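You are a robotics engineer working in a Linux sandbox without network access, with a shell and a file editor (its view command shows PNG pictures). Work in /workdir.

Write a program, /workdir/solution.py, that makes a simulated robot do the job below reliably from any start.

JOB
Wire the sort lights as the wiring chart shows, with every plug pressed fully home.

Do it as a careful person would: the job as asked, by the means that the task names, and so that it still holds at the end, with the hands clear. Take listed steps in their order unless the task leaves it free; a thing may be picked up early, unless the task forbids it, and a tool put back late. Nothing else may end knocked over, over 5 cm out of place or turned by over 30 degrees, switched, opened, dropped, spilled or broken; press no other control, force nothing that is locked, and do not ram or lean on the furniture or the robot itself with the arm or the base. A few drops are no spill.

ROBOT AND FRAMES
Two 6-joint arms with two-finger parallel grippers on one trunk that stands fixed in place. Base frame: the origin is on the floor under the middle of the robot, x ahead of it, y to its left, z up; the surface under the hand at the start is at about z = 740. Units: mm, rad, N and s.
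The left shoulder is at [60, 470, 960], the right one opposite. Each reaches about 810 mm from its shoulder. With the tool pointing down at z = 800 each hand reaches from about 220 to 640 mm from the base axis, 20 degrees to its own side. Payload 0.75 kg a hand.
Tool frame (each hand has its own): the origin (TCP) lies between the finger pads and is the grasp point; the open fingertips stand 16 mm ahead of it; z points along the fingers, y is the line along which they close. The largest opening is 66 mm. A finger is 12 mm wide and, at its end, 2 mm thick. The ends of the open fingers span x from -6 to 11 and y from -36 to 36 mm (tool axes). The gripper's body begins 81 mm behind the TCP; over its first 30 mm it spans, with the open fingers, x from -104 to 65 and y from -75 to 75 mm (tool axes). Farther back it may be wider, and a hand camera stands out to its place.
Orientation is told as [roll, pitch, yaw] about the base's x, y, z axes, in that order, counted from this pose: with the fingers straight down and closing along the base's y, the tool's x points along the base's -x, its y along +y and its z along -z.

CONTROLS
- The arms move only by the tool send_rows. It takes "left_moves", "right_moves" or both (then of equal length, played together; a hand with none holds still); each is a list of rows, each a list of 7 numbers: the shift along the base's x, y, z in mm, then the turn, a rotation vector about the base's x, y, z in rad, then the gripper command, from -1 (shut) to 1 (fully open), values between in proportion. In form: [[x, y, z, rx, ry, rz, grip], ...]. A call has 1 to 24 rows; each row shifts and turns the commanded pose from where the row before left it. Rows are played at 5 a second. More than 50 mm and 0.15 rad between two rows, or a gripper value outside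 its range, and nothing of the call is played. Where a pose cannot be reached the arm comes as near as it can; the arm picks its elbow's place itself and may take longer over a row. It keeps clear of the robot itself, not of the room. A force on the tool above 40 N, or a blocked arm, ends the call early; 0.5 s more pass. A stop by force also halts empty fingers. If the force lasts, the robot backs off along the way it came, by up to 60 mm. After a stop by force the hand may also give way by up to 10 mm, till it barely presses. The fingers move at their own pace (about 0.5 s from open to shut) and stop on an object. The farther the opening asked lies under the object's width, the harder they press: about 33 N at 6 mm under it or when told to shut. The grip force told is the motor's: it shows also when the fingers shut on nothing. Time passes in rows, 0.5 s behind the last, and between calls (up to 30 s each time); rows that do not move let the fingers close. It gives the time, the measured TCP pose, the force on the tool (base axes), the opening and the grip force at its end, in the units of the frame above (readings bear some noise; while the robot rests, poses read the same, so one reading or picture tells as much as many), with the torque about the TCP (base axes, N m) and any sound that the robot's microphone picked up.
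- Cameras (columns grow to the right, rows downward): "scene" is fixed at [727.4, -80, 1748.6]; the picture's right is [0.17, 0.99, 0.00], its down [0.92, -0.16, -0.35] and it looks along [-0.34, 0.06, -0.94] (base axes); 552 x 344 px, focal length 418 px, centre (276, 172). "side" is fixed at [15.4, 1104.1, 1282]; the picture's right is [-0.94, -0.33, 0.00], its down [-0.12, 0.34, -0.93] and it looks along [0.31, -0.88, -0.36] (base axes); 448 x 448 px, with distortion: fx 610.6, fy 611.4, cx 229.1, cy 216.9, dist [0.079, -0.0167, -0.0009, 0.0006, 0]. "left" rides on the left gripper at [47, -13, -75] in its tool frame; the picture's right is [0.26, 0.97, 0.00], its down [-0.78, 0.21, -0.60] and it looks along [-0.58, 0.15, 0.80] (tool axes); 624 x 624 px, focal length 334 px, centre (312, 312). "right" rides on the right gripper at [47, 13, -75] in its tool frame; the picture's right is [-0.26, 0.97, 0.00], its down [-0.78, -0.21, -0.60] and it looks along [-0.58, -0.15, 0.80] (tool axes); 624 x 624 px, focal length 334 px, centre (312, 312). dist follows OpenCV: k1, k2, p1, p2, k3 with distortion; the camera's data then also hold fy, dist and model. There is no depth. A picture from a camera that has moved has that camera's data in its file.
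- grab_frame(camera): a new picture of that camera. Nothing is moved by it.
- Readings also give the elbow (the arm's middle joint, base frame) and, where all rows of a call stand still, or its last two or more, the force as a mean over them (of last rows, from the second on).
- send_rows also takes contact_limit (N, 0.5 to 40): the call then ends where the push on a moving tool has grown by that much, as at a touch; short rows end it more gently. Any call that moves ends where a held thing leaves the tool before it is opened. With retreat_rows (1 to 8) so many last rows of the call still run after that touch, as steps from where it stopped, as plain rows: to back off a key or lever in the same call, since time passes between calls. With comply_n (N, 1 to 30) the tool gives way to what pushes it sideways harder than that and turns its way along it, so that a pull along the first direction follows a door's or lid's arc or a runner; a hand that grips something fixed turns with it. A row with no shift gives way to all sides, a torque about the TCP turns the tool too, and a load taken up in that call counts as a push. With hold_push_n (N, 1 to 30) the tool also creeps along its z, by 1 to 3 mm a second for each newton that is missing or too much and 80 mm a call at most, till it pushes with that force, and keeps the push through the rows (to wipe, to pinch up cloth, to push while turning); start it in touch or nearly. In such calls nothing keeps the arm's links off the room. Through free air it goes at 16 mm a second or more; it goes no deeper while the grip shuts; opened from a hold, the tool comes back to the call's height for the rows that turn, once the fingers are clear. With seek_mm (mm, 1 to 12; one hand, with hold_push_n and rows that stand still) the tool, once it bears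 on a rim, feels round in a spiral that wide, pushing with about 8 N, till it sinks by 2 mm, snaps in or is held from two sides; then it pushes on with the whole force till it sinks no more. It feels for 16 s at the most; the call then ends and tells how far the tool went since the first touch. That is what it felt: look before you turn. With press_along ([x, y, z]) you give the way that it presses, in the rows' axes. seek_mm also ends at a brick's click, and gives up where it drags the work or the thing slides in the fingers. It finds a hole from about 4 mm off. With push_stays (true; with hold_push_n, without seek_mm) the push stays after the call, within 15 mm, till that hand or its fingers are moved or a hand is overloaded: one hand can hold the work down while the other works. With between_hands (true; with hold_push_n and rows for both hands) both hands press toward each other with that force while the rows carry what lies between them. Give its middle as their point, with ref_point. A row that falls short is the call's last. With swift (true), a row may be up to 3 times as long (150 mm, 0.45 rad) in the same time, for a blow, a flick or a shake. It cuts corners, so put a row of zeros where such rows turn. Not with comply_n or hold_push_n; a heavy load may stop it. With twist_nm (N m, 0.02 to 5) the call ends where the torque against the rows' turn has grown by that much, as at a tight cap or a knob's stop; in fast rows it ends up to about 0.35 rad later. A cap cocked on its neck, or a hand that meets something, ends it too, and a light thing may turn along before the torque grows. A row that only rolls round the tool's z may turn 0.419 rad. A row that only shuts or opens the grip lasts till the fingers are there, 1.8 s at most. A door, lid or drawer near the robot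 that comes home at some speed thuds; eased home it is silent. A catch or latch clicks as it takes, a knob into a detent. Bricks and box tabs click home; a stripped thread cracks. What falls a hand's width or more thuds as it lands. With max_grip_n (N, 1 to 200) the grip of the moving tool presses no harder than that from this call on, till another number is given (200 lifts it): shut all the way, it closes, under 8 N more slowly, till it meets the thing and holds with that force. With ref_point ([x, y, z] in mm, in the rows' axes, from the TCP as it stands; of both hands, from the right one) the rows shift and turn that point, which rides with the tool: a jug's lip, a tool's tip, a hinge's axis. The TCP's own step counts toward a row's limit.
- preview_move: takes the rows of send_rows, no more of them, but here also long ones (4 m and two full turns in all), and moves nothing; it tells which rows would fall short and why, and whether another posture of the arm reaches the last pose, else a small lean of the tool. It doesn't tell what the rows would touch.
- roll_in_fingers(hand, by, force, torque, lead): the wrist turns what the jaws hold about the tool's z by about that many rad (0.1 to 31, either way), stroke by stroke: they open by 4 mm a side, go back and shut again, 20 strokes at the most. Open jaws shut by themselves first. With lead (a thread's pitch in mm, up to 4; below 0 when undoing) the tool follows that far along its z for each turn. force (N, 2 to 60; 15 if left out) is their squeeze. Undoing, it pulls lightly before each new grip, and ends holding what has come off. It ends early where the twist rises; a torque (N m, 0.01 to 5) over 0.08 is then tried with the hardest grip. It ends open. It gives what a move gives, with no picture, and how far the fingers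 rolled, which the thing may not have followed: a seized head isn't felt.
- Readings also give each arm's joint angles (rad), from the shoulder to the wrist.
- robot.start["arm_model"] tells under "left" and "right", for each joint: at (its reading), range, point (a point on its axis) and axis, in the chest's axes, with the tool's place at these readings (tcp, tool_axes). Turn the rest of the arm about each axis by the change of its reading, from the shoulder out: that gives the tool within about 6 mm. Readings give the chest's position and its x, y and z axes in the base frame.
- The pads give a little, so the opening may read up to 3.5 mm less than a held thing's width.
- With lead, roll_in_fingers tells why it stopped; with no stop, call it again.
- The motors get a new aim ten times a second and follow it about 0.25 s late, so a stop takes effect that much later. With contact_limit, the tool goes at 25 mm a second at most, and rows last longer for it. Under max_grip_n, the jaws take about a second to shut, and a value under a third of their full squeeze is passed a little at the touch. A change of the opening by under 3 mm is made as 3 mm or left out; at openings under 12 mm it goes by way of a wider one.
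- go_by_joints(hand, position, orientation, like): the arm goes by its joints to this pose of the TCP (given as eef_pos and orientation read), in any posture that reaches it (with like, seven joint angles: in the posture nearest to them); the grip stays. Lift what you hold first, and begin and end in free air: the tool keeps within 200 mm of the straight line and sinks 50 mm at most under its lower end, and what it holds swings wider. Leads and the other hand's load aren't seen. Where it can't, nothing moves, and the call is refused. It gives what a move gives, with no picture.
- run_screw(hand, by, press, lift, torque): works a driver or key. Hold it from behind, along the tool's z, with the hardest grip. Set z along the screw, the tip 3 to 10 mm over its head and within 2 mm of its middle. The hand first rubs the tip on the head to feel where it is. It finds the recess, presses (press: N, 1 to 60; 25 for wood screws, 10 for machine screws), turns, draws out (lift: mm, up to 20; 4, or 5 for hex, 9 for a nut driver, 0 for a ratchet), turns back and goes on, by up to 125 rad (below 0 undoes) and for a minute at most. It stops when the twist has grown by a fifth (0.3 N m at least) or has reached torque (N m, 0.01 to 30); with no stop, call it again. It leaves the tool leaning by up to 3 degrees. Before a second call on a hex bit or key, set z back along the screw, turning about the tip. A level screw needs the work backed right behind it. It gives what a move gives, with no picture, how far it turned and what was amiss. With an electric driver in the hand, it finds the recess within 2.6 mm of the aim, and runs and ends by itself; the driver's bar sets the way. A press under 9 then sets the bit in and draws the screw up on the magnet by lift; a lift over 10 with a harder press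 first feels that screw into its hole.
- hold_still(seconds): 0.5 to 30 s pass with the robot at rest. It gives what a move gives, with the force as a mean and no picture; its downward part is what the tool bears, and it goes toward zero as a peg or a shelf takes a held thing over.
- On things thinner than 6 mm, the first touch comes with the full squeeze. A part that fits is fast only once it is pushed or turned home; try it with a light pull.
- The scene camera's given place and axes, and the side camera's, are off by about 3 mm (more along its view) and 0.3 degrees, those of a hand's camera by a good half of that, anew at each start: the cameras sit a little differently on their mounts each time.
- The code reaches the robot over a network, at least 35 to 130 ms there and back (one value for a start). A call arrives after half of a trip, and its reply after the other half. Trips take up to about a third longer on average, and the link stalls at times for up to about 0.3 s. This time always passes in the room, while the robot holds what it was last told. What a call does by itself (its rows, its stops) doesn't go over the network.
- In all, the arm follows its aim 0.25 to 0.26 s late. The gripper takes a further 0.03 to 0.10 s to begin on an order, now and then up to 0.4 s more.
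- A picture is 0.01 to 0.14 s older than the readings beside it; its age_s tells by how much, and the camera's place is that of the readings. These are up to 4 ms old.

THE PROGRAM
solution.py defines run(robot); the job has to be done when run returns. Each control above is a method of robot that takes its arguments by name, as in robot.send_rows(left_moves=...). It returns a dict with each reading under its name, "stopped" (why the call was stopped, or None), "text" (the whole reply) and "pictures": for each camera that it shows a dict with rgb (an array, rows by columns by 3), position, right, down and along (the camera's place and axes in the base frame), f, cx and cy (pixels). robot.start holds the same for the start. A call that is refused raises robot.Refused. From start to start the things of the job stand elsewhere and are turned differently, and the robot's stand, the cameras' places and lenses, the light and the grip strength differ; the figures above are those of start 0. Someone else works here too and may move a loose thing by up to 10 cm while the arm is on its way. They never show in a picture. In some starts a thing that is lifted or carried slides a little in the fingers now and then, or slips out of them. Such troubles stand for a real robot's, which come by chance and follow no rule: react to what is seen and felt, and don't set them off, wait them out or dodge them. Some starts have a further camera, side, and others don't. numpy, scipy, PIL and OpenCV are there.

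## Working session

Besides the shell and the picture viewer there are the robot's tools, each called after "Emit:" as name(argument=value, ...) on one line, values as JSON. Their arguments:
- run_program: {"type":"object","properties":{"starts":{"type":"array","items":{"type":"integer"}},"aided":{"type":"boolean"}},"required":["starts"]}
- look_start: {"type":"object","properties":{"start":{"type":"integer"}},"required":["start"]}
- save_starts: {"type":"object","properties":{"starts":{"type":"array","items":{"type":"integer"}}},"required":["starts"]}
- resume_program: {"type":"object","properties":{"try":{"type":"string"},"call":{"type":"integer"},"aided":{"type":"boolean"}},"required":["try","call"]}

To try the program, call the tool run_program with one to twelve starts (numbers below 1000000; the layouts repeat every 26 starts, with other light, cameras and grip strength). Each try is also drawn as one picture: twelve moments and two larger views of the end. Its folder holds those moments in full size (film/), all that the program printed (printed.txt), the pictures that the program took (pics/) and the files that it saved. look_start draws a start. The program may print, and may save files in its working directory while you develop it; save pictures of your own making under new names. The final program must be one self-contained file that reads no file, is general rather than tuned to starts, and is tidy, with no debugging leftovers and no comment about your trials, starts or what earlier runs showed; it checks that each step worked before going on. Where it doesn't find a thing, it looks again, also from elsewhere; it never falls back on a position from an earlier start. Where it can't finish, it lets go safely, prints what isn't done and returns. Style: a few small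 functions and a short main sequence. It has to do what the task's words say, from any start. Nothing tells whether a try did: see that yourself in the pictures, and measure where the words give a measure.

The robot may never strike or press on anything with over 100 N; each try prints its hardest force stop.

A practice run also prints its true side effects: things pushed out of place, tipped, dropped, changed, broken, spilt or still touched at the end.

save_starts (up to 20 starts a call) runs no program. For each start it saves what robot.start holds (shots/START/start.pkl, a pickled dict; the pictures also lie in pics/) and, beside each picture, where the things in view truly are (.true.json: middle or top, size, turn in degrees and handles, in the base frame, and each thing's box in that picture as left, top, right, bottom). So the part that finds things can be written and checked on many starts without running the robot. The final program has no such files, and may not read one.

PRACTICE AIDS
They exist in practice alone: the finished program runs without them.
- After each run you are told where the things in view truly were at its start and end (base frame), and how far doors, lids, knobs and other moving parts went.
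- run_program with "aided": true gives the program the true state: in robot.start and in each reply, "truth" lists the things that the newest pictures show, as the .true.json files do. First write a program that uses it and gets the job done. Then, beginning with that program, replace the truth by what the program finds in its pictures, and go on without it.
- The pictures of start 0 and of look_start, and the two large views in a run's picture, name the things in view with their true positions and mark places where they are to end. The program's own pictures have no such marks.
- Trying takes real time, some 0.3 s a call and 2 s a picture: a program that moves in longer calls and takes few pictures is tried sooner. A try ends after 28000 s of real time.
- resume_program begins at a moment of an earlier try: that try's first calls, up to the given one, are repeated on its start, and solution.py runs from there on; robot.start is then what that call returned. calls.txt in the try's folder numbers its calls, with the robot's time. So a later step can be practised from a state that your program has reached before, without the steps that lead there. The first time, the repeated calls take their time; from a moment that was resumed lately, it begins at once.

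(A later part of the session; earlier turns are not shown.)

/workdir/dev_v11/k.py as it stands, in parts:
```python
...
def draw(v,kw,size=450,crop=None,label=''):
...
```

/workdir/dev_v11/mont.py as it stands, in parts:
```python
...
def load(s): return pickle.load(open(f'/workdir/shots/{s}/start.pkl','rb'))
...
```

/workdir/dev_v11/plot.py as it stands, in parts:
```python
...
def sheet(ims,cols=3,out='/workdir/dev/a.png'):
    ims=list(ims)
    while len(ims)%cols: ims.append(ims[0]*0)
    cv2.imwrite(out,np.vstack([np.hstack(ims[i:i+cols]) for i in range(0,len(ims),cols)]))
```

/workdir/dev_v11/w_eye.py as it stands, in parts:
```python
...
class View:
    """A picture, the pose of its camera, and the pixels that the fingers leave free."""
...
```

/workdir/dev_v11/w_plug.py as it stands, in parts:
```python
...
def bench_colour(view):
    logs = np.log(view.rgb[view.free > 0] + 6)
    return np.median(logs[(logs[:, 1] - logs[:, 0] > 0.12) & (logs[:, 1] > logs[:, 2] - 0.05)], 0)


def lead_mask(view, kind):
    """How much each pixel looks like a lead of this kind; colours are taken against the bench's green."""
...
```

Emit:
run_program(starts=[241,223,224,225,226,227,228,229,231,232,233,234])

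```text
start 241: the program ran to its end; ended at 959 s after 842 calls; force stops 0; side effects: none; picture: runs/054_start241/film.png
truly, at the start (base frame, mm): power lead middle [327.0, 93.0, 743.0]; power plug middle [385.0, 161.0, 746.0], turned -69.0 degrees; power plug middle [442.0, 128.0, 746.0], turned -64.0 degrees; scanner lead middle [297.0, -39.0, 743.0]; scanner plug middle [398.0, -12.0, 746.0], turned -89.0 degrees; scanner plug middle [399.0, -64.0, 746.0], turned -89.0 degrees; link lead middle [293.0, 311.0, 743.0]; link plug middle [400.0, 301.0, 747.0], turned -109.0 degrees; link plug middle [383.0, 252.0, 747.0], turned -109.0 degrees; link lead middle [347.0, 89.0, 747.0]; link plug middle [457.0, 84.0, 748.0], turned -106.0 degrees; link plug middle [437.0, 32.0, 747.0], turned -104.0 degrees; link lead middle [327.0, -156.0, 743.0]; link plug middle [432.0, -132.0, 747.0], turned -91.0 degrees; link plug middle [431.0, -184.0, 747.0], turned -91.0 degrees; link lead middle [282.0, -237.0, 743.0]
truly, at the end (base frame, mm): power lead middle [549.0, 205.0, 817.0]; power plug middle [555.0, 143.0, 797.0], turned 90.0 degrees; power plug middle [555.0, 320.0, 796.0], turned 0.0 degrees; scanner lead middle [538.0, 141.0, 804.0]; scanner plug middle [555.0, 92.0, 797.0], turned 90.0 degrees; scanner plug middle [555.0, 230.0, 797.0], turned -92.0 degrees; link lead middle [524.0, -1.0, 870.0]; link plug middle [555.0, 42.0, 794.0], turned 89.0 degrees; link plug middle [555.0, -28.0, 794.0], turned -89.0 degrees; link lead middle [537.0, -82.0, 797.0]; link plug middle [555.0, -126.0, 794.0], turned -90.0 degrees; link plug middle [555.0, -72.0, 794.0], turned 89.0 degrees; link lead middle [611.0, -199.0, 808.0]; link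 plug middle [555.0, -224.0, 794.0], turned -90.0 degrees; link plug middle [555.0, -170.0, 794.0], turned 90.0 degrees; link lead middle [564.0, -241.0, 842.0]
A OUT - B IN: this hand cannot bring the plug to its socket as it holds it
All leads are wired and their plugs are home.

start 223: the program ran to its end; ended at 1083 s after 864 calls; force stops 0; side effects: none; picture: runs/054_start223/film.png
truly, at the start (base frame, mm): power lead middle [367.0, 192.0, 743.0]; power plug middle [463.0, 236.0, 746.0], turned -79.0 degrees; power plug middle [472.0, 185.0, 746.0], turned -79.0 degrees; scanner lead middle [345.0, -37.0, 743.0]; scanner plug middle [429.0, 23.0, 746.0], turned -64.0 degrees; scanner plug middle [451.0, -24.0, 746.0], turned -64.0 degrees; link lead middle [324.0, 331.0, 743.0]; link plug middle [417.0, 385.0, 747.0], turned -74.0 degrees; link plug middle [431.0, 335.0, 747.0], turned -74.0 degrees; link lead middle [354.0, 119.0, 743.0]; link plug middle [457.0, 148.0, 747.0], turned -89.0 degrees; link plug middle [459.0, 96.0, 747.0], turned -89.0 degrees; link lead middle [281.0, -110.0, 743.0]; link plug middle [380.0, -70.0, 747.0], turned -82.0 degrees; link plug middle [388.0, -121.0, 747.0], turned -82.0 degrees; link lead middle [267.0, -293.0, 743.0]
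truly, at the end (base frame, mm): power lead middle [551.0, 263.0, 810.0]; power plug middle [555.0, 192.0, 796.0], turned 90.0 degrees; power plug middle [556.0, 370.0, 796.0], turned -2.0 degrees; scanner lead middle [575.0, 209.0, 869.0]; scanner plug middle [555.0, 142.0, 797.0], turned 89.0 degrees; scanner plug middle [555.0, 279.0, 797.0], turned -91.0 degrees; link lead middle [540.0, 38.0, 794.0]; link plug middle [555.0, 22.0, 794.0], turned 91.0 degrees; link plug middle [555.0, 92.0, 794.0], turned -90.0 degrees; link lead middle [534.0, -15.0, 796.0]; link plug middle [555.0, -76.0, 794.0], turned -90.0 degrees; link plug middle [555.0, -22.0, 794.0], turned 90.0 degrees; link lead middle [542.0, -101.0, 803.0]; link plug middle [555.0, -174.0, 794.0], turned -90.0 degrees; link plug middle [555.0, -120.0, 794.0], turned 90.0 degrees; link lead middle [567.0, -257.0, 886.0]
B OUT - C IN: this hand cannot bring the plug to its socket as it holds it
A OUT - B IN: this hand cannot bring the plug to its socket as it holds it
CONTROLLER OUT - A IN: this hand cannot bring the plug to its socket as it holds it
All leads are wired and their plugs are home.

start 224: the program ran to its end; ended at 1094 s after 954 calls; force stops 0; side effects: none; picture: runs/054_start224/film.png
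truly, at the start (base frame, mm): power lead middle [365.0, 364.0, 743.0]; power plug middle [470.0, 350.0, 746.0], turned -112.0 degrees; power plug middle [450.0, 302.0, 746.0], turned -112.0 degrees; scanner lead middle [367.0, 66.0, 743.0]; scanner plug middle [468.0, 100.0, 746.0], turned -84.0 degrees; scanner plug middle [470.0, 49.0, 746.0], turned -88.0 degrees; link lead middle [364.0, 439.0, 743.0]; link plug middle [469.0, 459.0, 747.0], turned -93.0 degrees; link plug middle [467.0, 407.0, 747.0], turned -93.0 degrees; link lead middle [328.0, 239.0, 743.0]; link plug middle [435.0, 230.0, 747.0], turned -109.0 degrees; link plug middle [418.0, 181.0, 747.0], turned -109.0 degrees; link lead middle [317.0, 6.0, 743.0]; link plug middle [423.0, -14.0, 747.0], turned -112.0 degrees; link plug middle [401.0, -61.0, 747.0], turned -116.0 degrees; link lead middle [304.0, -168.0, 743.0]
truly, at the end (base frame, mm): power lead middle [582.0, 371.0, 821.0]; power plug middle [555.0, 292.0, 796.0], turned 90.0 degrees; power plug middle [555.0, 470.0, 796.0], turned -1.0 degrees; scanner lead middle [536.0, 294.0, 794.0]; scanner plug middle [555.0, 242.0, 797.0], turned 89.0 degrees; scanner plug middle [555.0, 380.0, 797.0], turned -90.0 degrees; link lead middle [537.0, 110.0, 809.0]; link plug middle [555.0, 192.0, 794.0], turned 90.0 degrees; link plug middle [555.0, 122.0, 794.0], turned 90.0 degrees; link lead middle [521.0, 3.0, 833.0]; link plug middle [555.0, 24.0, 794.0], turned 90.0 degrees; link plug middle [555.0, 78.0, 794.0], turned -90.0 degrees; link lead middle [566.0, 9.0, 827.0]; link plug middle [555.0, -74.0, 794.0], turned -90.0 degrees; link plug middle [555.0, -20.0, 794.0], turned 90.0 degrees; link lead middle [594.0, -159.0, 882.0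]
SCANNER DATA - CONTROLLER DATA: this hand cannot bring the plug to its socket as it holds it
SCANNER DATA - CONTROLLER DATA: the plug has not stayed in SCANNER DATA
SCANNER DATA - CONTROLLER DATA: the other end of the lead in CONTROLLER DATA is not found
All leads are wired and their plugs are home.

start 225: the program ran to its end; ended at 959 s after 818 calls; force stops 0; side effects: none; picture: runs/054_start225/film.png
truly, at the start (base frame, mm): power lead middle [359.0, 152.0, 743.0]; power plug middle [461.0, 176.0, 746.0], turned -91.0 degrees; power plug middle [462.0, 125.0, 746.0], turned -94.0 degrees; scanner lead middle [338.0, -95.0, 743.0]; scanner plug middle [439.0, -53.0, 746.0], turned -75.0 degrees; scanner plug middle [438.0, -103.0, 746.0], turned -78.0 degrees; link lead middle [344.0, 328.0, 743.0]; link plug middle [451.0, 319.0, 747.0], turned -108.0 degrees; link plug middle [434.0, 270.0, 747.0], turned -108.0 degrees; link lead middle [337.0, 49.0, 743.0]; link plug middle [441.0, 66.0, 747.0], turned -93.0 degrees; link plug middle [441.0, 22.0, 747.0], turned -96.0 degrees; link lead middle [360.0, -180.0, 743.0]; link plug middle [464.0, -165.0, 747.0], turned -96.0 degrees; link plug middle [463.0, -214.0, 747.0], turned -98.0 degrees; link lead middle [349.0, -325.0, 743.0]
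truly, at the end (base frame, mm): power lead middle [546.0, 201.0, 815.0]; power plug middle [554.0, 143.0, 797.0], turned 90.0 degrees; power plug middle [555.0, 320.0, 796.0], turned 0.0 degrees; scanner lead middle [553.0, 139.0, 815.0]; scanner plug middle [555.0, 92.0, 797.0], turned 89.0 degrees; scanner plug middle [555.0, 230.0, 797.0], turned -89.0 degrees; link lead middle [548.0, -45.0, 819.0]; link plug middle [555.0, -28.0, 794.0], turned 90.0 degrees; link plug middle [555.0, 42.0, 794.0], turned 90.0 degrees; link lead middle [555.0, -53.0, 813.0]; link plug middle [555.0, -126.0, 794.0], turned 90.0 degrees; link plug middle [555.0, -72.0, 794.0], turned 89.0 degrees; link lead middle [570.0, -145.0, 827.0]; link plug middle [555.0, -224.0, 794.0], turned -90.0 degrees; link plug middle [555.0, -170.0, 794.0], turned 90.0 degrees; link lead middle [551.0, -239.0, 832.0]
SCANNER DATA - CONTROLLER DATA: this hand cannot bring the plug to its socket as it holds it
All leads are wired and their plugs are home.

start 226: the program ran to its end; ended at 981 s after 843 calls; force stops 0; side effects: none; picture: runs/054_start226/film.png
truly, at the start (base frame, mm): power lead middle [285.0, 255.0, 745.0]; power plug middle [391.0, 270.0, 746.0], turned -97.0 degrees; power plug middle [382.0, 219.0, 746.0], turned -97.0 degrees; scanner lead middle [286.0, -65.0, 745.0]; scanner plug middle [363.0, 9.0, 746.0], turned -57.0 degrees; scanner plug middle [387.0, -39.0, 747.0], turned -61.0 degrees; link lead middle [288.0, 396.0, 743.0]; link plug middle [396.0, 391.0, 747.0], turned -107.0 degrees; link plug middle [381.0, 341.0, 747.0], turned -107.0 degrees; link lead middle [288.0, 182.0, 745.0]; link plug middle [391.0, 154.0, 747.0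], turned -117.0 degrees; link plug middle [368.0, 108.0, 747.0], turned -120.0 degrees; link lead middle [320.0, -100.0, 743.0]; link plug middle [427.0, -98.0, 747.0], turned -102.0 degrees; link plug middle [416.0, -149.0, 747.0], turned -100.0 degrees; link lead middle [323.0, -202.0, 743.0]
truly, at the end (base frame, mm): power lead middle [498.0, 257.0, 811.0]; power plug middle [505.0, 192.0, 796.0], turned 89.0 degrees; power plug middle [505.0, 370.0, 796.0], turned -3.0 degrees; scanner lead middle [487.0, 191.0, 802.0]; scanner plug middle [505.0, 142.0, 797.0], turned 90.0 degrees; scanner plug middle [505.0, 280.0, 797.0], turned -91.0 degrees; link lead middle [487.0, 15.0, 803.0]; link plug middle [505.0, 92.0, 794.0], turned 90.0 degrees; link plug middle [505.0, 22.0, 794.0], turned 90.0 degrees; link lead middle [474.0, -69.0, 874.0]; link plug middle [505.0, -22.0, 794.0], turned 90.0 degrees; link plug middle [505.0, -76.0, 794.0], turned -90.0 degrees; link lead middle [521.0, -96.0, 827.0]; link plug middle [505.0, -174.0, 794.0], turned -90.0 degrees; link plug middle [505.0, -120.0, 794.0], turned 90.0 degrees; link lead middle [546.0, -261.0, 880.0]
SCANNER DATA - CONTROLLER DATA: this hand cannot bring the plug to its socket as it holds it
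SCANNER DATA - CONTROLLER DATA: this hand cannot bring the plug to its socket as it holds it
All leads are wired and their plugs are home.

start 227: the program ran to its end; ended at 1031 s after 865 calls; force stops 0; side effects: none; picture: runs/054_start227/film.png
truly, at the start (base frame, mm): power lead middle [356.0, 210.0, 743.0]; power plug middle [440.0, 275.0, 746.0], turned -66.0 degrees; power plug middle [461.0, 227.0, 746.0], turned -66.0 degrees; scanner lead middle [372.0, 35.0, 744.0]; scanner plug middle [473.0, 62.0, 746.0], turned -88.0 degrees; scanner plug middle [475.0, 11.0, 746.0], turned -91.0 degrees; link lead middle [329.0, 368.0, 743.0]; link plug middle [436.0, 380.0, 747.0], turned -97.0 degrees; link plug middle [430.0, 329.0, 747.0], turned -97.0 degrees; link lead middle [347.0, 101.0, 745.0]; link plug middle [429.0, 177.0, 747.0], turned -60.0 degrees; link plug middle [445.0, 130.0, 747.0], turned -58.0 degrees; link lead middle [373.0, -76.0, 743.0]; link plug middle [480.0, -71.0, 747.0], turned -101.0 degrees; link plug middle [470.0, -122.0, 747.0], turned -101.0 degrees; link lead middle [292.0, -237.0, 743.0]
truly, at the end (base frame, mm): power lead middle [548.0, 314.0, 811.0]; power plug middle [555.0, 242.0, 796.0], turned 89.0 degrees; power plug middle [555.0, 420.0, 796.0], turned -2.0 degrees; scanner lead middle [543.0, 225.0, 813.0]; scanner plug middle [555.0, 192.0, 797.0], turned -90.0 degrees; scanner plug middle [555.0, 330.0, 797.0], turned -90.0 degrees; link lead middle [537.0, 65.0, 805.0]; link plug middle [555.0, 142.0, 794.0], turned 90.0 degrees; link plug middle [555.0, 72.0, 794.0], turned 89.0 degrees; link lead middle [607.0, -15.0, 866.0]; link plug middle [555.0, -26.0, 794.0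], turned 90.0 degrees; link plug middle [555.0, 28.0, 794.0], turned 90.0 degrees; link lead middle [529.0, -67.0, 795.0]; link plug middle [555.0, -123.0, 794.0], turned -90.0 degrees; link plug middle [555.0, -70.0, 794.0], turned 90.0 degrees; link lead middle [601.0, -165.0, 853.0]
B OUT - C IN: this hand cannot bring the plug to its socket as it holds it
B OUT - C IN: this hand cannot bring the plug to its socket as it holds it
CONTROLLER OUT - A IN: this hand cannot bring the plug to its socket as it holds it
CONTROLLER OUT - A IN: this hand cannot bring the plug to its socket as it holds it
All leads are wired and their plugs are home.

start 228: the program ran to its end; ended at 1086 s after 886 calls; force stops 1, the hardest at 47 N; side effects: none; picture: runs/054_start228/film.png
truly, at the start (base frame, mm): power lead middle [361.0, 229.0, 743.0]; power plug middle [462.0, 199.0, 746.0], turned -120.0 degrees; power plug middle [436.0, 155.0, 746.0], turned -120.0 degrees; scanner lead middle [364.0, -104.0, 743.0]; scanner plug middle [460.0, -61.0, 746.0], turned -80.0 degrees; scanner plug middle [469.0, -112.0, 746.0], turned -80.0 degrees; link lead middle [345.0, 323.0, 743.0]; link plug middle [449.0, 352.0, 747.0], turned -88.0 degrees; link plug middle [451.0, 300.0, 747.0], turned -88.0 degrees; link lead middle [323.0, 29.0, 743.0]; link plug middle [427.0, 59.0, 747.0], turned -88.0 degrees; link plug middle [429.0, 7.0, 747.0], turned -88.0 degrees; link lead middle [354.0, -198.0, 743.0]; link plug middle [460.0, -178.0, 747.0], turned -93.0 degrees; link plug middle [457.0, -230.0, 747.0], turned -93.0 degrees; link lead middle [298.0, -330.0, 743.0]
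truly, at the end (base frame, mm): power lead middle [548.0, 207.0, 815.0]; power plug middle [556.0, 320.0, 797.0], turned 179.0 degrees; power plug middle [555.0, 142.0, 796.0], turned 89.0 degrees; scanner lead middle [548.0, 160.0, 860.0]; scanner plug middle [555.0, 230.0, 797.0], turned -90.0 degrees; scanner plug middle [555.0, 91.0, 797.0], turned 91.0 degrees; link lead middle [553.0, -31.0, 822.0]; link plug middle [555.0, -28.0, 794.0], turned 90.0 degrees; link plug middle [555.0, 42.0, 794.0], turned 90.0 degrees; link lead middle [548.0, -81.0, 885.0]; link plug middle [555.0, -126.0, 794.0], turned -90.0 degrees; link plug middle [555.0, -73.0, 794.0], turned 90.0 degrees; link lead middle [570.0, -146.0, 828.0]; link plug middle [555.0, -224.0, 794.0], turned -90.0 degrees; link plug middle [555.0, -171.0, 794.0], turned 90.0 degrees; link lead middle [566.0, -241.0, 842.0]
pressing in D OUT: stopped in row 2 (right hand): the force on the tool passed its limit at 47 N (the readings are from after the stop); the commanded pose is now the measured one
CONTROLLER OUT - A IN: this hand cannot bring the plug to its socket as it holds it
SCANNER DATA - CONTROLLER DATA: this hand cannot bring the plug to its socket as it holds it
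POWER DC - CONTROLLER DC: the hand has no straight way
POWER DC - CONTROLLER DC: the arm has not arrived
All leads are wired and their plugs are home.

start 229: the program ran to its end; ended at 2197 s after 1798 calls; force stops 0; side effects: none; picture: runs/054_start229/film.png
truly, at the start (base frame, mm): power lead middle [325.0, 317.0, 743.0]; power plug middle [417.0, 367.0, 746.0], turned -76.0 degrees; power plug middle [430.0, 317.0, 746.0], turned -76.0 degrees; scanner lead middle [337.0, 122.0, 743.0]; scanner plug middle [430.0, 171.0, 746.0], turned -77.0 degrees; scanner plug middle [442.0, 120.0, 746.0], turned -77.0 degrees; link lead middle [367.0, 495.0, 743.0]; link plug middle [474.0, 504.0, 747.0], turned -99.0 degrees; link plug middle [466.0, 453.0, 747.0], turned -99.0 degrees; link lead middle [340.0, 236.0, 743.0]; link plug middle [440.0, 277.0, 747.0], turned -81.0 degrees; link plug middle [448.0, 225.0, 747.0], turned -81.0 degrees; link lead middle [257.0, 18.0, 743.0]; link plug middle [347.0, 76.0, 747.0], turned -71.0 degrees; link plug middle [364.0, 27.0, 747.0], turned -71.0 degrees; link lead middle [339.0, -76.0, 743.0]
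truly, at the end (base frame, mm): power lead middle [558.0, 403.0, 816.0]; power plug middle [555.0, 520.0, 796.0], turned 178.0 degrees; power plug middle [555.0, 342.0, 797.0], turned 89.0 degrees; scanner lead middle [402.0, 309.0, 746.0]; scanner plug middle [390.0, 340.0, 752.0], turned -94.0 degrees; scanner plug middle [313.0, 360.0, 746.0], turned 83.0 degrees; link lead middle [610.0, 205.0, 828.0]; link plug middle [555.0, 172.0, 794.0], turned 90.0 degrees; link plug middle [555.0, 242.0, 794.0], turned -90.0 degrees; link lead middle [537.0, 57.0, 804.0]; link plug middle [555.0, 128.0, 794.0], turned 90.0 degrees; link plug middle [555.0, 74.0, 794.0], turned 89.0 degrees; link lead middle [522.0, -11.0, 845.0]; link plug middle [555.0, 30.0, 794.0], turned -90.0 degrees; link plug middle [555.0, -24.0, 794.0], turned 90.0 degrees; link lead middle [538.0, -54.0, 805.0]
C OUT - D IN: this hand cannot bring the plug to its socket as it holds it
C OUT - D IN: this hand cannot bring the plug to its socket as it holds it
C OUT - D IN: this hand cannot bring the plug to its socket as it holds it
C OUT - D IN: this hand cannot bring the plug to its socket as it holds it
SCANNER DATA - CONTROLLER DATA: no scanner lead is found
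SCANNER DATA - CONTROLLER DATA: no scanner lead is found
SCANNER DATA - CONTROLLER DATA: the other end of the lead in CONTROLLER DATA is not found
SCANNER DATA - CONTROLLER DATA: the other end of the lead in CONTROLLER DATA is not found
SCANNER DATA - CONTROLLER DATA: the other end of the lead in CONTROLLER DATA is not found
SCANNER DATA - CONTROLLER DATA: the plug in CONTROLLER DATA is hidden from near by
SCANNER DATA - CONTROLLER DATA: the other end of the lead in CONTROLLER DATA is not found
SCANNER DATA - CONTROLLER DATA: the other end of the lead in CONTROLLER DATA is not found
SCANNER DATA - CONTROLLER DATA: the other end of the lead in CONTROLLER DATA is not found
SCANNER DATA - CONTROLLER DATA: the plug does not find the socket CONTROLLER DATA
SCANNER DATA - CONTROLLER DATA: no scanner lead is found
Not done: no plug is home in SCANNER DATA, CONTROLLER DATA.

start 231: the program ran to its end; ended at 1010 s after 853 calls; force stops 0; side effects: none; picture: runs/054_start231/film.png
truly, at the start (base frame, mm): power lead middle [289.0, 302.0, 743.0]; power plug middle [391.0, 329.0, 746.0], turned -89.0 degrees; power plug middle [392.0, 277.0, 746.0], turned -89.0 degrees; scanner lead middle [272.0, 35.0, 743.0]; scanner plug middle [350.0, 106.0, 746.0], turned -62.0 degrees; scanner plug middle [375.0, 60.0, 746.0], turned -62.0 degrees; link lead middle [302.0, 406.0, 743.0]; link plug middle [404.0, 441.0, 747.0], turned -85.0 degrees; link plug middle [408.0, 389.0, 747.0], turned -85.0 degrees; link lead middle [289.0, 163.0, 743.0]; link plug middle [371.0, 234.0, 747.0], turned -63.0 degrees; link plug middle [394.0, 187.0, 747.0], turned -63.0 degrees; link lead middle [278.0, -72.0, 744.0]; link plug middle [373.0, -9.0, 747.0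], turned -67.0 degrees; link plug middle [376.0, -56.0, 747.0], turned -61.0 degrees; link lead middle [283.0, -132.0, 744.0]
truly, at the end (base frame, mm): power lead middle [500.0, 357.0, 814.0]; power plug middle [505.0, 470.0, 796.0], turned 180.0 degrees; power plug middle [505.0, 292.0, 796.0], turned 87.0 degrees; scanner lead middle [534.0, 310.0, 869.0]; scanner plug middle [505.0, 380.0, 797.0], turned 90.0 degrees; scanner plug middle [505.0, 243.0, 797.0], turned 91.0 degrees; link lead middle [487.0, 114.0, 805.0]; link plug middle [505.0, 192.0, 794.0], turned 90.0 degrees; link plug middle [505.0, 122.0, 794.0], turned 89.0 degrees; link lead middle [483.0, 9.0, 808.0]; link plug middle [505.0, 78.0, 794.0], turned 89.0 degrees; link plug middle [505.0, 24.0, 794.0], turned 90.0 degrees; link lead middle [481.0, -12.0, 795.0]; link plug middle [505.0, -74.0, 794.0], turned -90.0 degrees; link plug middle [505.0, -20.0, 794.0], turned 90.0 degrees; link lead middle [488.0, -124.0, 797.0]
C OUT - D IN: the fingers do not come down beside the plug
C OUT - D IN: this hand cannot bring the plug to its socket as it holds it
All leads are wired and their plugs are home.

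start 232: the program ran to its end; ended at 996 s after 811 calls; force stops 0; side effects: none; picture: runs/054_start232/film.png
truly, at the start (base frame, mm): power lead middle [328.0, 265.0, 743.0]; power plug middle [427.0, 298.0, 746.0], turned -85.0 degrees; power plug middle [431.0, 247.0, 746.0], turned -85.0 degrees; scanner lead middle [343.0, 63.0, 743.0]; scanner plug middle [447.0, 76.0, 746.0], turned -97.0 degrees; scanner plug middle [441.0, 24.0, 746.0], turned -97.0 degrees; link lead middle [341.0, 421.0, 743.0]; link plug middle [448.0, 433.0, 747.0], turned -97.0 degrees; link plug middle [441.0, 382.0, 747.0], turned -97.0 degrees; link lead middle [341.0, 156.0, 743.0]; link plug middle [447.0, 175.0, 747.0], turned -94.0 degrees; link plug middle [444.0, 123.0, 747.0], turned -94.0 degrees; link lead middle [315.0, -28.0, 743.0]; link plug middle [421.0, -44.0, 747.0], turned -112.0 degrees; link plug middle [402.0, -92.0, 747.0], turned -112.0 degrees; link lead middle [315.0, -203.0, 743.0]
truly, at the end (base frame, mm): power lead middle [547.0, 307.0, 816.0]; power plug middle [555.0, 420.0, 796.0], turned 179.0 degrees; power plug middle [555.0, 242.0, 796.0], turned 89.0 degrees; scanner lead middle [559.0, 258.0, 876.0]; scanner plug middle [555.0, 192.0, 797.0], turned 89.0 degrees; scanner plug middle [555.0, 330.0, 797.0], turned -91.0 degrees; link lead middle [536.0, 65.0, 802.0]; link plug middle [555.0, 142.0, 794.0], turned 90.0 degrees; link plug middle [555.0, 72.0, 794.0], turned 90.0 degrees; link lead middle [533.0, -23.0, 882.0]; link plug middle [555.0, 28.0, 794.0], turned 90.0 degrees; link plug middle [555.0, -26.0, 794.0], turned -90.0 degrees; link lead middle [532.0, -70.0, 795.0]; link plug middle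 [555.0, -124.0, 794.0], turned -90.0 degrees; link plug middle [555.0, -70.0, 794.0], turned 90.0 degrees; link lead middle [606.0, -209.0, 869.0]
B OUT - C IN: this hand cannot bring the plug to its socket as it holds it
All leads are wired and their plugs are home.

start 233: the program ran to its end; ended at 992 s after 848 calls; force stops 0; side effects: none; picture: runs/054_start233/film.png
truly, at the start (base frame, mm): power lead middle [321.0, 164.0, 743.0]; power plug middle [425.0, 196.0, 746.0], turned -81.0 degrees; power plug middle [420.0, 152.0, 746.0], turned -82.0 degrees; scanner lead middle [356.0, -106.0, 743.0]; scanner plug middle [450.0, -58.0, 746.0], turned -78.0 degrees; scanner plug middle [461.0, -109.0, 746.0], turned -77.0 degrees; link lead middle [338.0, 353.0, 743.0]; link plug middle [445.0, 343.0, 747.0], turned -109.0 degrees; link plug middle [428.0, 294.0, 747.0], turned -109.0 degrees; link lead middle [370.0, 81.0, 743.0]; link plug middle [478.0, 90.0, 747.0], turned -96.0 degrees; link plug middle [468.0, 40.0, 747.0], turned -102.0 degrees; link lead middle [375.0, -211.0, 743.0]; link plug middle [475.0, -174.0, 747.0], turned -84.0 degrees; link plug middle [481.0, -225.0, 747.0], turned -84.0 degrees; link lead middle [305.0, -279.0, 743.0]
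truly, at the end (base frame, mm): power lead middle [551.0, 213.0, 810.0]; power plug middle [555.0, 142.0, 796.0], turned 90.0 degrees; power plug middle [555.0, 320.0, 796.0], turned -1.0 degrees; scanner lead middle [571.0, 161.0, 870.0]; scanner plug middle [555.0, 92.0, 797.0], turned 90.0 degrees; scanner plug middle [555.0, 230.0, 797.0], turned -90.0 degrees; link lead middle [582.0, -11.0, 889.0]; link plug middle [555.0, -29.0, 794.0], turned 90.0 degrees; link plug middle [555.0, 42.0, 794.0], turned 90.0 degrees; link lead middle [529.0, -69.0, 794.0]; link plug middle [555.0, -126.0, 794.0], turned -89.0 degrees; link plug middle [555.0, -72.0, 794.0], turned 90.0 degrees; link lead middle [609.0, -203.0, 846.0]; link plug middle [555.0, -170.0, 794.0], turned 90.0 degrees; link plug middle [555.0, -224.0, 794.0], turned 90.0 degrees; link lead middle [553.0, -282.0, 888.0]
A OUT - B IN: this hand cannot bring the plug to its socket as it holds it
A OUT - B IN: this hand cannot bring the plug to its socket as it holds it
SCANNER DATA - CONTROLLER DATA: this hand cannot bring the plug to its socket as it holds it
All leads are wired and their plugs are home.

start 234: the program ran to its end; ended at 1029 s after 851 calls; force stops 0; side effects: none; picture: runs/054_start234/film.png
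truly, at the start (base frame, mm): power lead middle [345.0, 251.0, 743.0]; power plug middle [450.0, 262.0, 746.0], turned -98.0 degrees; power plug middle [443.0, 211.0, 746.0], turned -98.0 degrees; scanner lead middle [327.0, -27.0, 743.0]; scanner plug middle [425.0, 13.0, 746.0], turned -82.0 degrees; scanner plug middle [432.0, -39.0, 746.0], turned -82.0 degrees; link lead middle [302.0, 339.0, 743.0]; link plug middle [408.0, 353.0, 747.0], turned -96.0 degrees; link plug middle [403.0, 301.0, 747.0], turned -96.0 degrees; link lead middle [323.0, 94.0, 743.0]; link plug middle [420.0, 139.0, 747.0], turned -79.0 degrees; link plug middle [430.0, 88.0, 747.0], turned -79.0 degrees; link lead middle [288.0, -157.0, 745.0]; link plug middle [379.0, -95.0, 747.0], turned -70.0 degrees; link plug middle [395.0, -153.0, 750.0], turned -72.0 degrees; link lead middle [366.0, -184.0, 743.0]
truly, at the end (base frame, mm): power lead middle [564.0, 285.0, 872.0]; power plug middle [555.0, 370.0, 796.0], turned 180.0 degrees; power plug middle [555.0, 192.0, 796.0], turned 92.0 degrees; scanner lead middle [557.0, 175.0, 817.0]; scanner plug middle [555.0, 142.0, 797.0], turned 89.0 degrees; scanner plug middle [555.0, 280.0, 797.0], turned -90.0 degrees; link lead middle [604.0, 35.0, 854.0]; link plug middle [555.0, 92.0, 794.0], turned 90.0 degrees; link plug middle [555.0, 22.0, 794.0], turned 91.0 degrees; link lead middle [536.0, -42.0, 801.0]; link plug middle [555.0, -76.0, 794.0], turned 89.0 degrees; link plug middle [555.0, -22.0, 794.0], turned 90.0 degrees; link lead middle [608.0, -165.0, 850.0]; link plug middle [555.0, -120.0, 794.0], turned 90.0 degrees; link plug middle [555.0, -174.0, 794.0], turned -89.0 degrees; link lead middle [570.0, -192.0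, 847.0]
All leads are wired and their plugs are home.
```

```bash
cd /workdir; cp solution.py final_054.py.txt; ls runs/054_start229 runs/054_start229/pics | head -60; ls runs/054_start229/pics | wc -l; grep grab_frame runs/054_start229/calls.txt | awk '{printf "%s:%s ", $1,$2}'; cat dev/pm.py
```

```text
runs/054_start229:
calls.txt
film
film.png
pics
printed.txt
solution.py

runs/054_start229/pics:
000_left.json
000_left.png
000_right.json
000_right.png
000_scene.json
000_scene.png
000_side.json
000_side.png
003_left.json
003_left.png
006_left.json
006_left.png
008_left.json
008_left.png
016_left.json
016_left.png
023_right.json
023_right.png
026_right.json
026_right.png
028_right.json
028_right.png
031_right.json
031_right.png
035_left.json
035_left.png
037_left.json
037_left.png
039_left.json
039_left.png
042_left.json
042_left.png
045_right.json
045_right.png
048_right.json
048_right.png
052_right.json
052_right.png
073_right.json
073_right.png
086_right.json
086_right.png
1001_right.json
1001_right.png
1004_left.json
1004_left.png
1006_left.json
1006_left.png
1008_left.json
1008_left.png
1011_right.json
666
3:4.2 5:8.7 7:13.2 13:20.9 19:29.7 21:34.3 23:38.9 25:42.9 28:49.2 30:51.1 32:53.0 34:55.0 37:59.0 39:61.0 42:67.1 59:97.2 71:108.4 86:123.0 89:126.6 93:132.8 103:144.7 114:155.3 132:172.2 136:177.8 140:184.7 157:215.3 172:229.2 188:245.1 191:249.4 194:253.3 210:274.5 213:277.7 228:298.2 231:302.1 247:322.5 250:325.6 266:345.3 268:347.5 270:351.0 272:353.3 274:355.2 277:359.0 288:373.9 300:385.2 315:399.8 318:403.9 321:409.5 336:437.2 347:447.6 365:465.0 368:469.5 371:473.9 379:484.5 392:496.9 407:511.6 411:516.8 414:523.0 431:553.4 445:566.2 461:581.9 465:587.0 468:590.4 475:600.5 486:611.7 501:626.3 504:630.5 508:637.5 523:665.7 545:687.0 560:701.4 563:705.9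 566:710.6 576:724.8 605:751.6 641:785.5 658:801.6 672:815.1 675:819.3 677:821.4 679:823.7 681:826.3 685:831.6 688:835.7 690:837.7 692:840.0 694:842.6 697:847.0 700:851.2 702:853.1 704:855.4 706:858.0 709:862.4 712:866.4 714:868.4 716:870.7 718:873.3 721:877.8 724:881.8 726:884.1 728:886.3 730:889.0 733:893.3 736:897.4 738:899.4 740:901.6 742:904.3 745:908.6 748:912.8 750:914.8 752:917.0 754:919.6 757:924.0 761:929.1 764:934.7 780:962.9 800:981.4 815:996.0 820:1002.6 823:1005.7 832:1016.2 844:1028.4 859:1042.9 863:1049.5 865:1050.8 867:1052.3 871:1064.1 873:1065.7 875:1067.2 877:1071.2 879:1073.6 884:1080.0 886:1082.1 888:1084.0 890:1086.0 894:1091.1 897:1095.8 899:1097.7 901:1099.6 904:1103.7 906:1105.7 909:1110.3 911:1112.3 913:1114.2 916:1118.3 918:1120.2 921:1124.8 923:1126.8 925:1128.7 928:1132.8 930:1134.8 933:1139.5 935:1141.5 937:1143.4 940:1147.5 942:1149.4 945:1154.2 947:1156.2 949:1158.1 952:1162.1 954:1164.1 957:1168.8 959:1170.8 961:1172.7 964:1176.9 966:1178.9 970:1185.2 972:1186.5 974:1188.0 980:1203.7 982:1205.3 984:1206.8 986:1210.8 988:1213.7 993:1220.0 995:1224.3 997:1226.3 999:1228.2 1003:1233.3 1005:1235.3 1008:1239.9 1010:1241.9 1012:1243.8 1015:1247.8 1017:1249.9 1020:1254.5 1022:1256.5 1024:1258.4 1027:1262.4 1029:1264.4 1032:1269.0 1034:1271.0 1036:1272.9 1039:1277.0 1041:1278.9 1044:1283.6 1046:1285.6 1048:1287.5 1051:1291.6 1053:1293.5 1055:1295.6 1059:1304.3 1075:1334.8 1090:1349.3 1105:1364.3 1108:1369.3 1110:1371.1 1112:1372.9 1114:1375.2 1116:1377.4 1118:1379.3 1120:1381.1 1122:1383.4 1124:1386.1 1126:1388.6 1130:1393.5 1153:1433.6 1165:1444.9 1180:1459.5 1195:1474.2 1198:1478.9 1200:1480.7 1202:1482.5 1204:1484.7 1206:1487.0 1208:1488.9 1210:1490.7 1212:1492.9 1214:1495.6 1216:1498.1 1220:1503.4 1243:1543.4 1262:1561.1 1277:1575.8 1280:1580.5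 1282:1582.4 1284:1584.2 1286:1586.5 1288:1588.7 1290:1590.7 1292:1592.5 1294:1594.7 1296:1597.3 1298:1599.8 1302:1604.7 1326:1645.1 1356:1672.4 1358:1673.7 1363:1680.7 1365:1682.3 1367:1684.1 1369:1686.3 1371:1688.5 1373:1690.4 1375:1692.1 1377:1694.2 1379:1696.8 1381:1699.2 1385:1704.2 1408:1742.0 1420:1753.5 1434:1767.1 1437:1771.0 1439:1772.7 1441:1774.5 1443:1776.7 1445:1778.8 1447:1780.7 1449:1782.5 1451:1784.8 1453:1787.5 1455:1789.9 1459:1794.7 1482:1834.5 1499:1851.1 1514:1866.4 1517:1870.2 1519:1871.9 1521:1873.7 1523:1875.9 1525:1878.1 1527:1880.0 1529:1881.8 1531:1884.1 1533:1886.7 1535:1889.0 1539:1893.9 1563:1934.7 1600:1968.5 1640:2005.8 1698:2071.4 1701:2075.3 1703:2077.3 1705:2079.3 1707:2081.2 1710:2085.2 1712:2087.2 1715:2091.8 1717:2093.8 1719:2095.6 1722:2099.7 1724:2101.7 1727:2106.3 1729:2108.3 1731:2110.2 1734:2114.2 1736:2116.2 1739:2120.8 1741:2122.8 1743:2124.7 1746:2128.8 1748:2130.7 1751:2135.2 1753:2137.0 1755:2138.8 1758:2142.8 1760:2144.7 1763:2149.3 1765:2151.2 1767:2153.0 1770:2156.9 1772:2158.8 1776:2165.1 1778:2166.3 1780:2167.8 1786:2183.3 1788:2185.0 1790:2186.4 1792:2190.4 1794:2193.2 import sys,glob,cv2,numpy as np,os
a=sys.argv[1:]; cols,size=6,260
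while a[0].startswith('-'):
    k=a.pop(0); v=int(a.pop(0))
    if k=='-c': cols=v
    else: size=v
run=glob.glob(f'/workdir/runs/{a[0]}*')[0]
fs=[f for f in sorted(glob.glob(run+'/pics/*.png'),key=lambda f:int(os.path.basename(f).split('_')[0])) if not os.path.basename(f).startswith('000')]
gr=[l.split()[:2] for l in open(run+'/calls.txt') if 'grab_frame' in l]
ims=[]
for s in a[1:]:
    lo,hi=map(float,(s.split('-')*2)[:2])
    for f,(n,t) in zip(fs,gr):
        if lo<=float(t)<=hi+.99:
            im=cv2.imread(f); im=cv2.resize((255*(im/255)**.7).astype(np.uint8),(size,size),interpolation=cv2.INTER_AREA)[::-1,::-1].copy()
            cv2.putText(im,f'{os.path.basename(f)[:5]} c{n} {t}s',(3,14),0,.45,(0,255,255),1); ims.append(im)
while len(ims)%cols: ims.append(0*ims[0])
cv2.imwrite('/workdir/dev/a.png',np.vstack([np.hstack(ims[i:i+cols]) for i in range(0,len(ims),cols)]))
print(len(fs),len(gr),len(ims))
```

View /workdir/runs/054_start229/film.png

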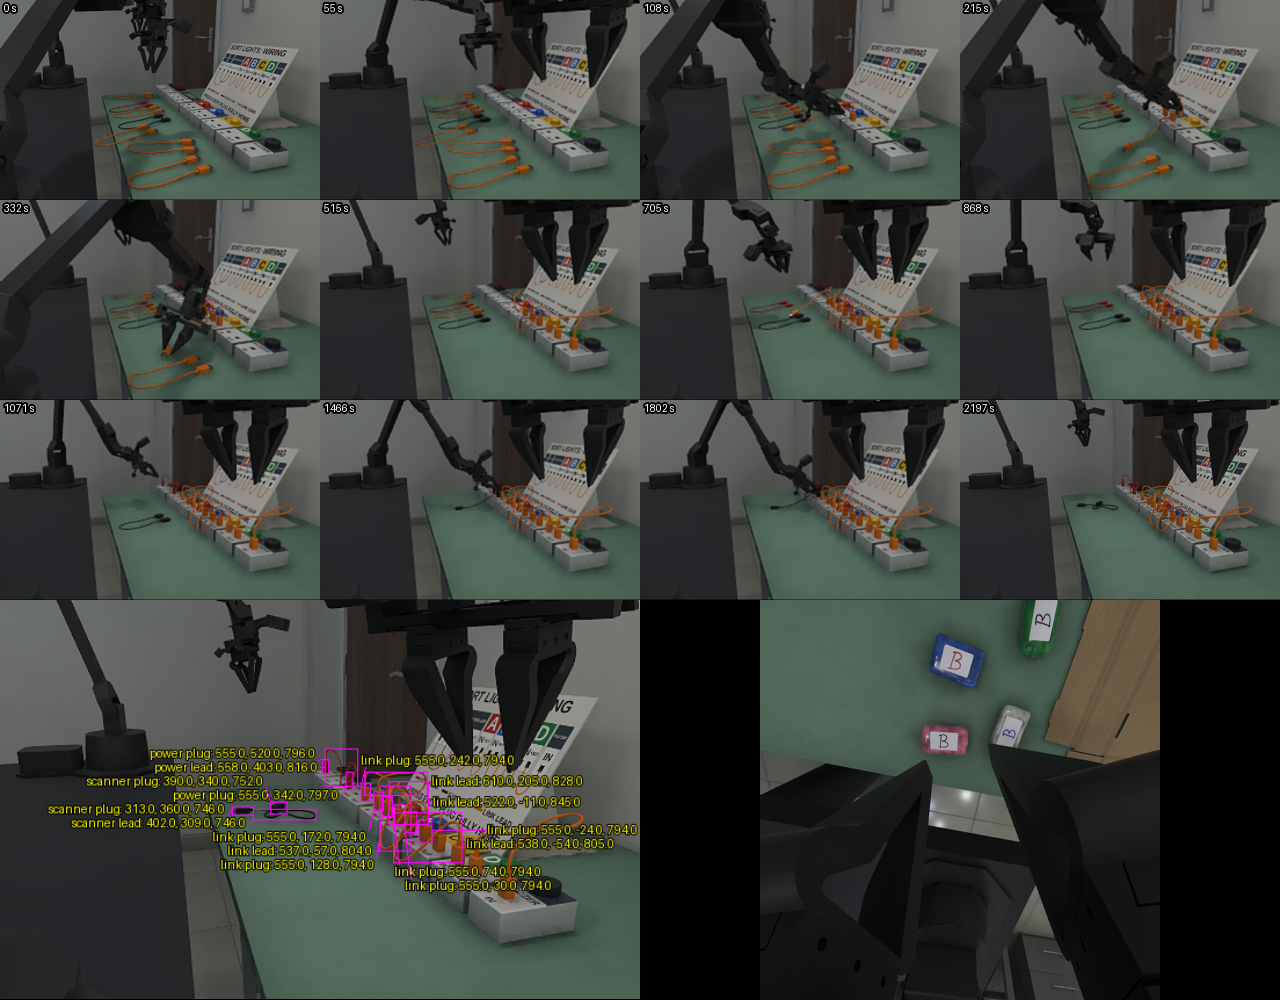

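```bash
cd /workdir/dev; cat > t_g.py <<'E'
from k import *
import json
def pic(f):
    d=json.load(open(f[:-4]+'.json')); d['rgb']=cv2.imread(f)[:,:,::-1]; return d
def pics(run):
    run=glob.glob(f'/workdir/runs/{run}*')[0]
    fs=[f for f in sorted(glob.glob(run+'/pics/*.png'),key=lambda f:int(os.path.basename(f).split('_')[0])) if not os.path.basename(f).startswith('000')]
    gr=[float(l.split()[1]) for l in open(run+'/calls.txt') if 'grab_frame' in l]
    B={s:bench_colour(View(pic(run+f'/pics/000_{s}.png'),s)) for s in('left','right')}
    return list(zip(gr,fs)),B
if __name__=='__main__':
    P,B=pics(sys.argv[1]); print(B,{k:np.exp(v)-6 for k,v in B.items()}); ims=[]
    for T in map(float,sys.argv[2:]):
        t,f=min(P,key=lambda a:abs(a[0]-T)); s=f[:-4].split('_')[-1]
        v=View(pic(f),s); v.bench=B[s]; print(t,s,bench_colour(v)-B[s])
        ims+= [draw(v,{},400,None,str(t)),cv2.resize(np.dstack([lead_mask(v,'scanner')*255]*3).astype(np.uint8),(400,400))]
    sheet(ims,4)
E
python3 t_g.py 054_start229 819 823 1364 1369 1383 2077
```

```text
{'left': array([4.204693, 4.454347, 4.406719], dtype=float32), 'right': array([4.2904596, 4.5217886, 4.4188404], dtype=float32)} {'left': array([61.000023, 79.999985, 75.99999 ], dtype=float32), 'right': array([67.000015, 86.      , 76.999985], dtype=float32)}
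819.3 left [-0.11034822 -0.0598979  -0.07598591]
823.7 left [0.09937239 0.16077328 0.12588024]
1364.3 left [-0.37605143 -0.4112959  -0.38136768]
1369.3 left [0.         0.07825232 0.05918884]
1383.4 left [-0.1271553  -0.08489943 -0.08923101]
2077.3 left [-0.06155825 -0.01169586 -0.02469254]
```

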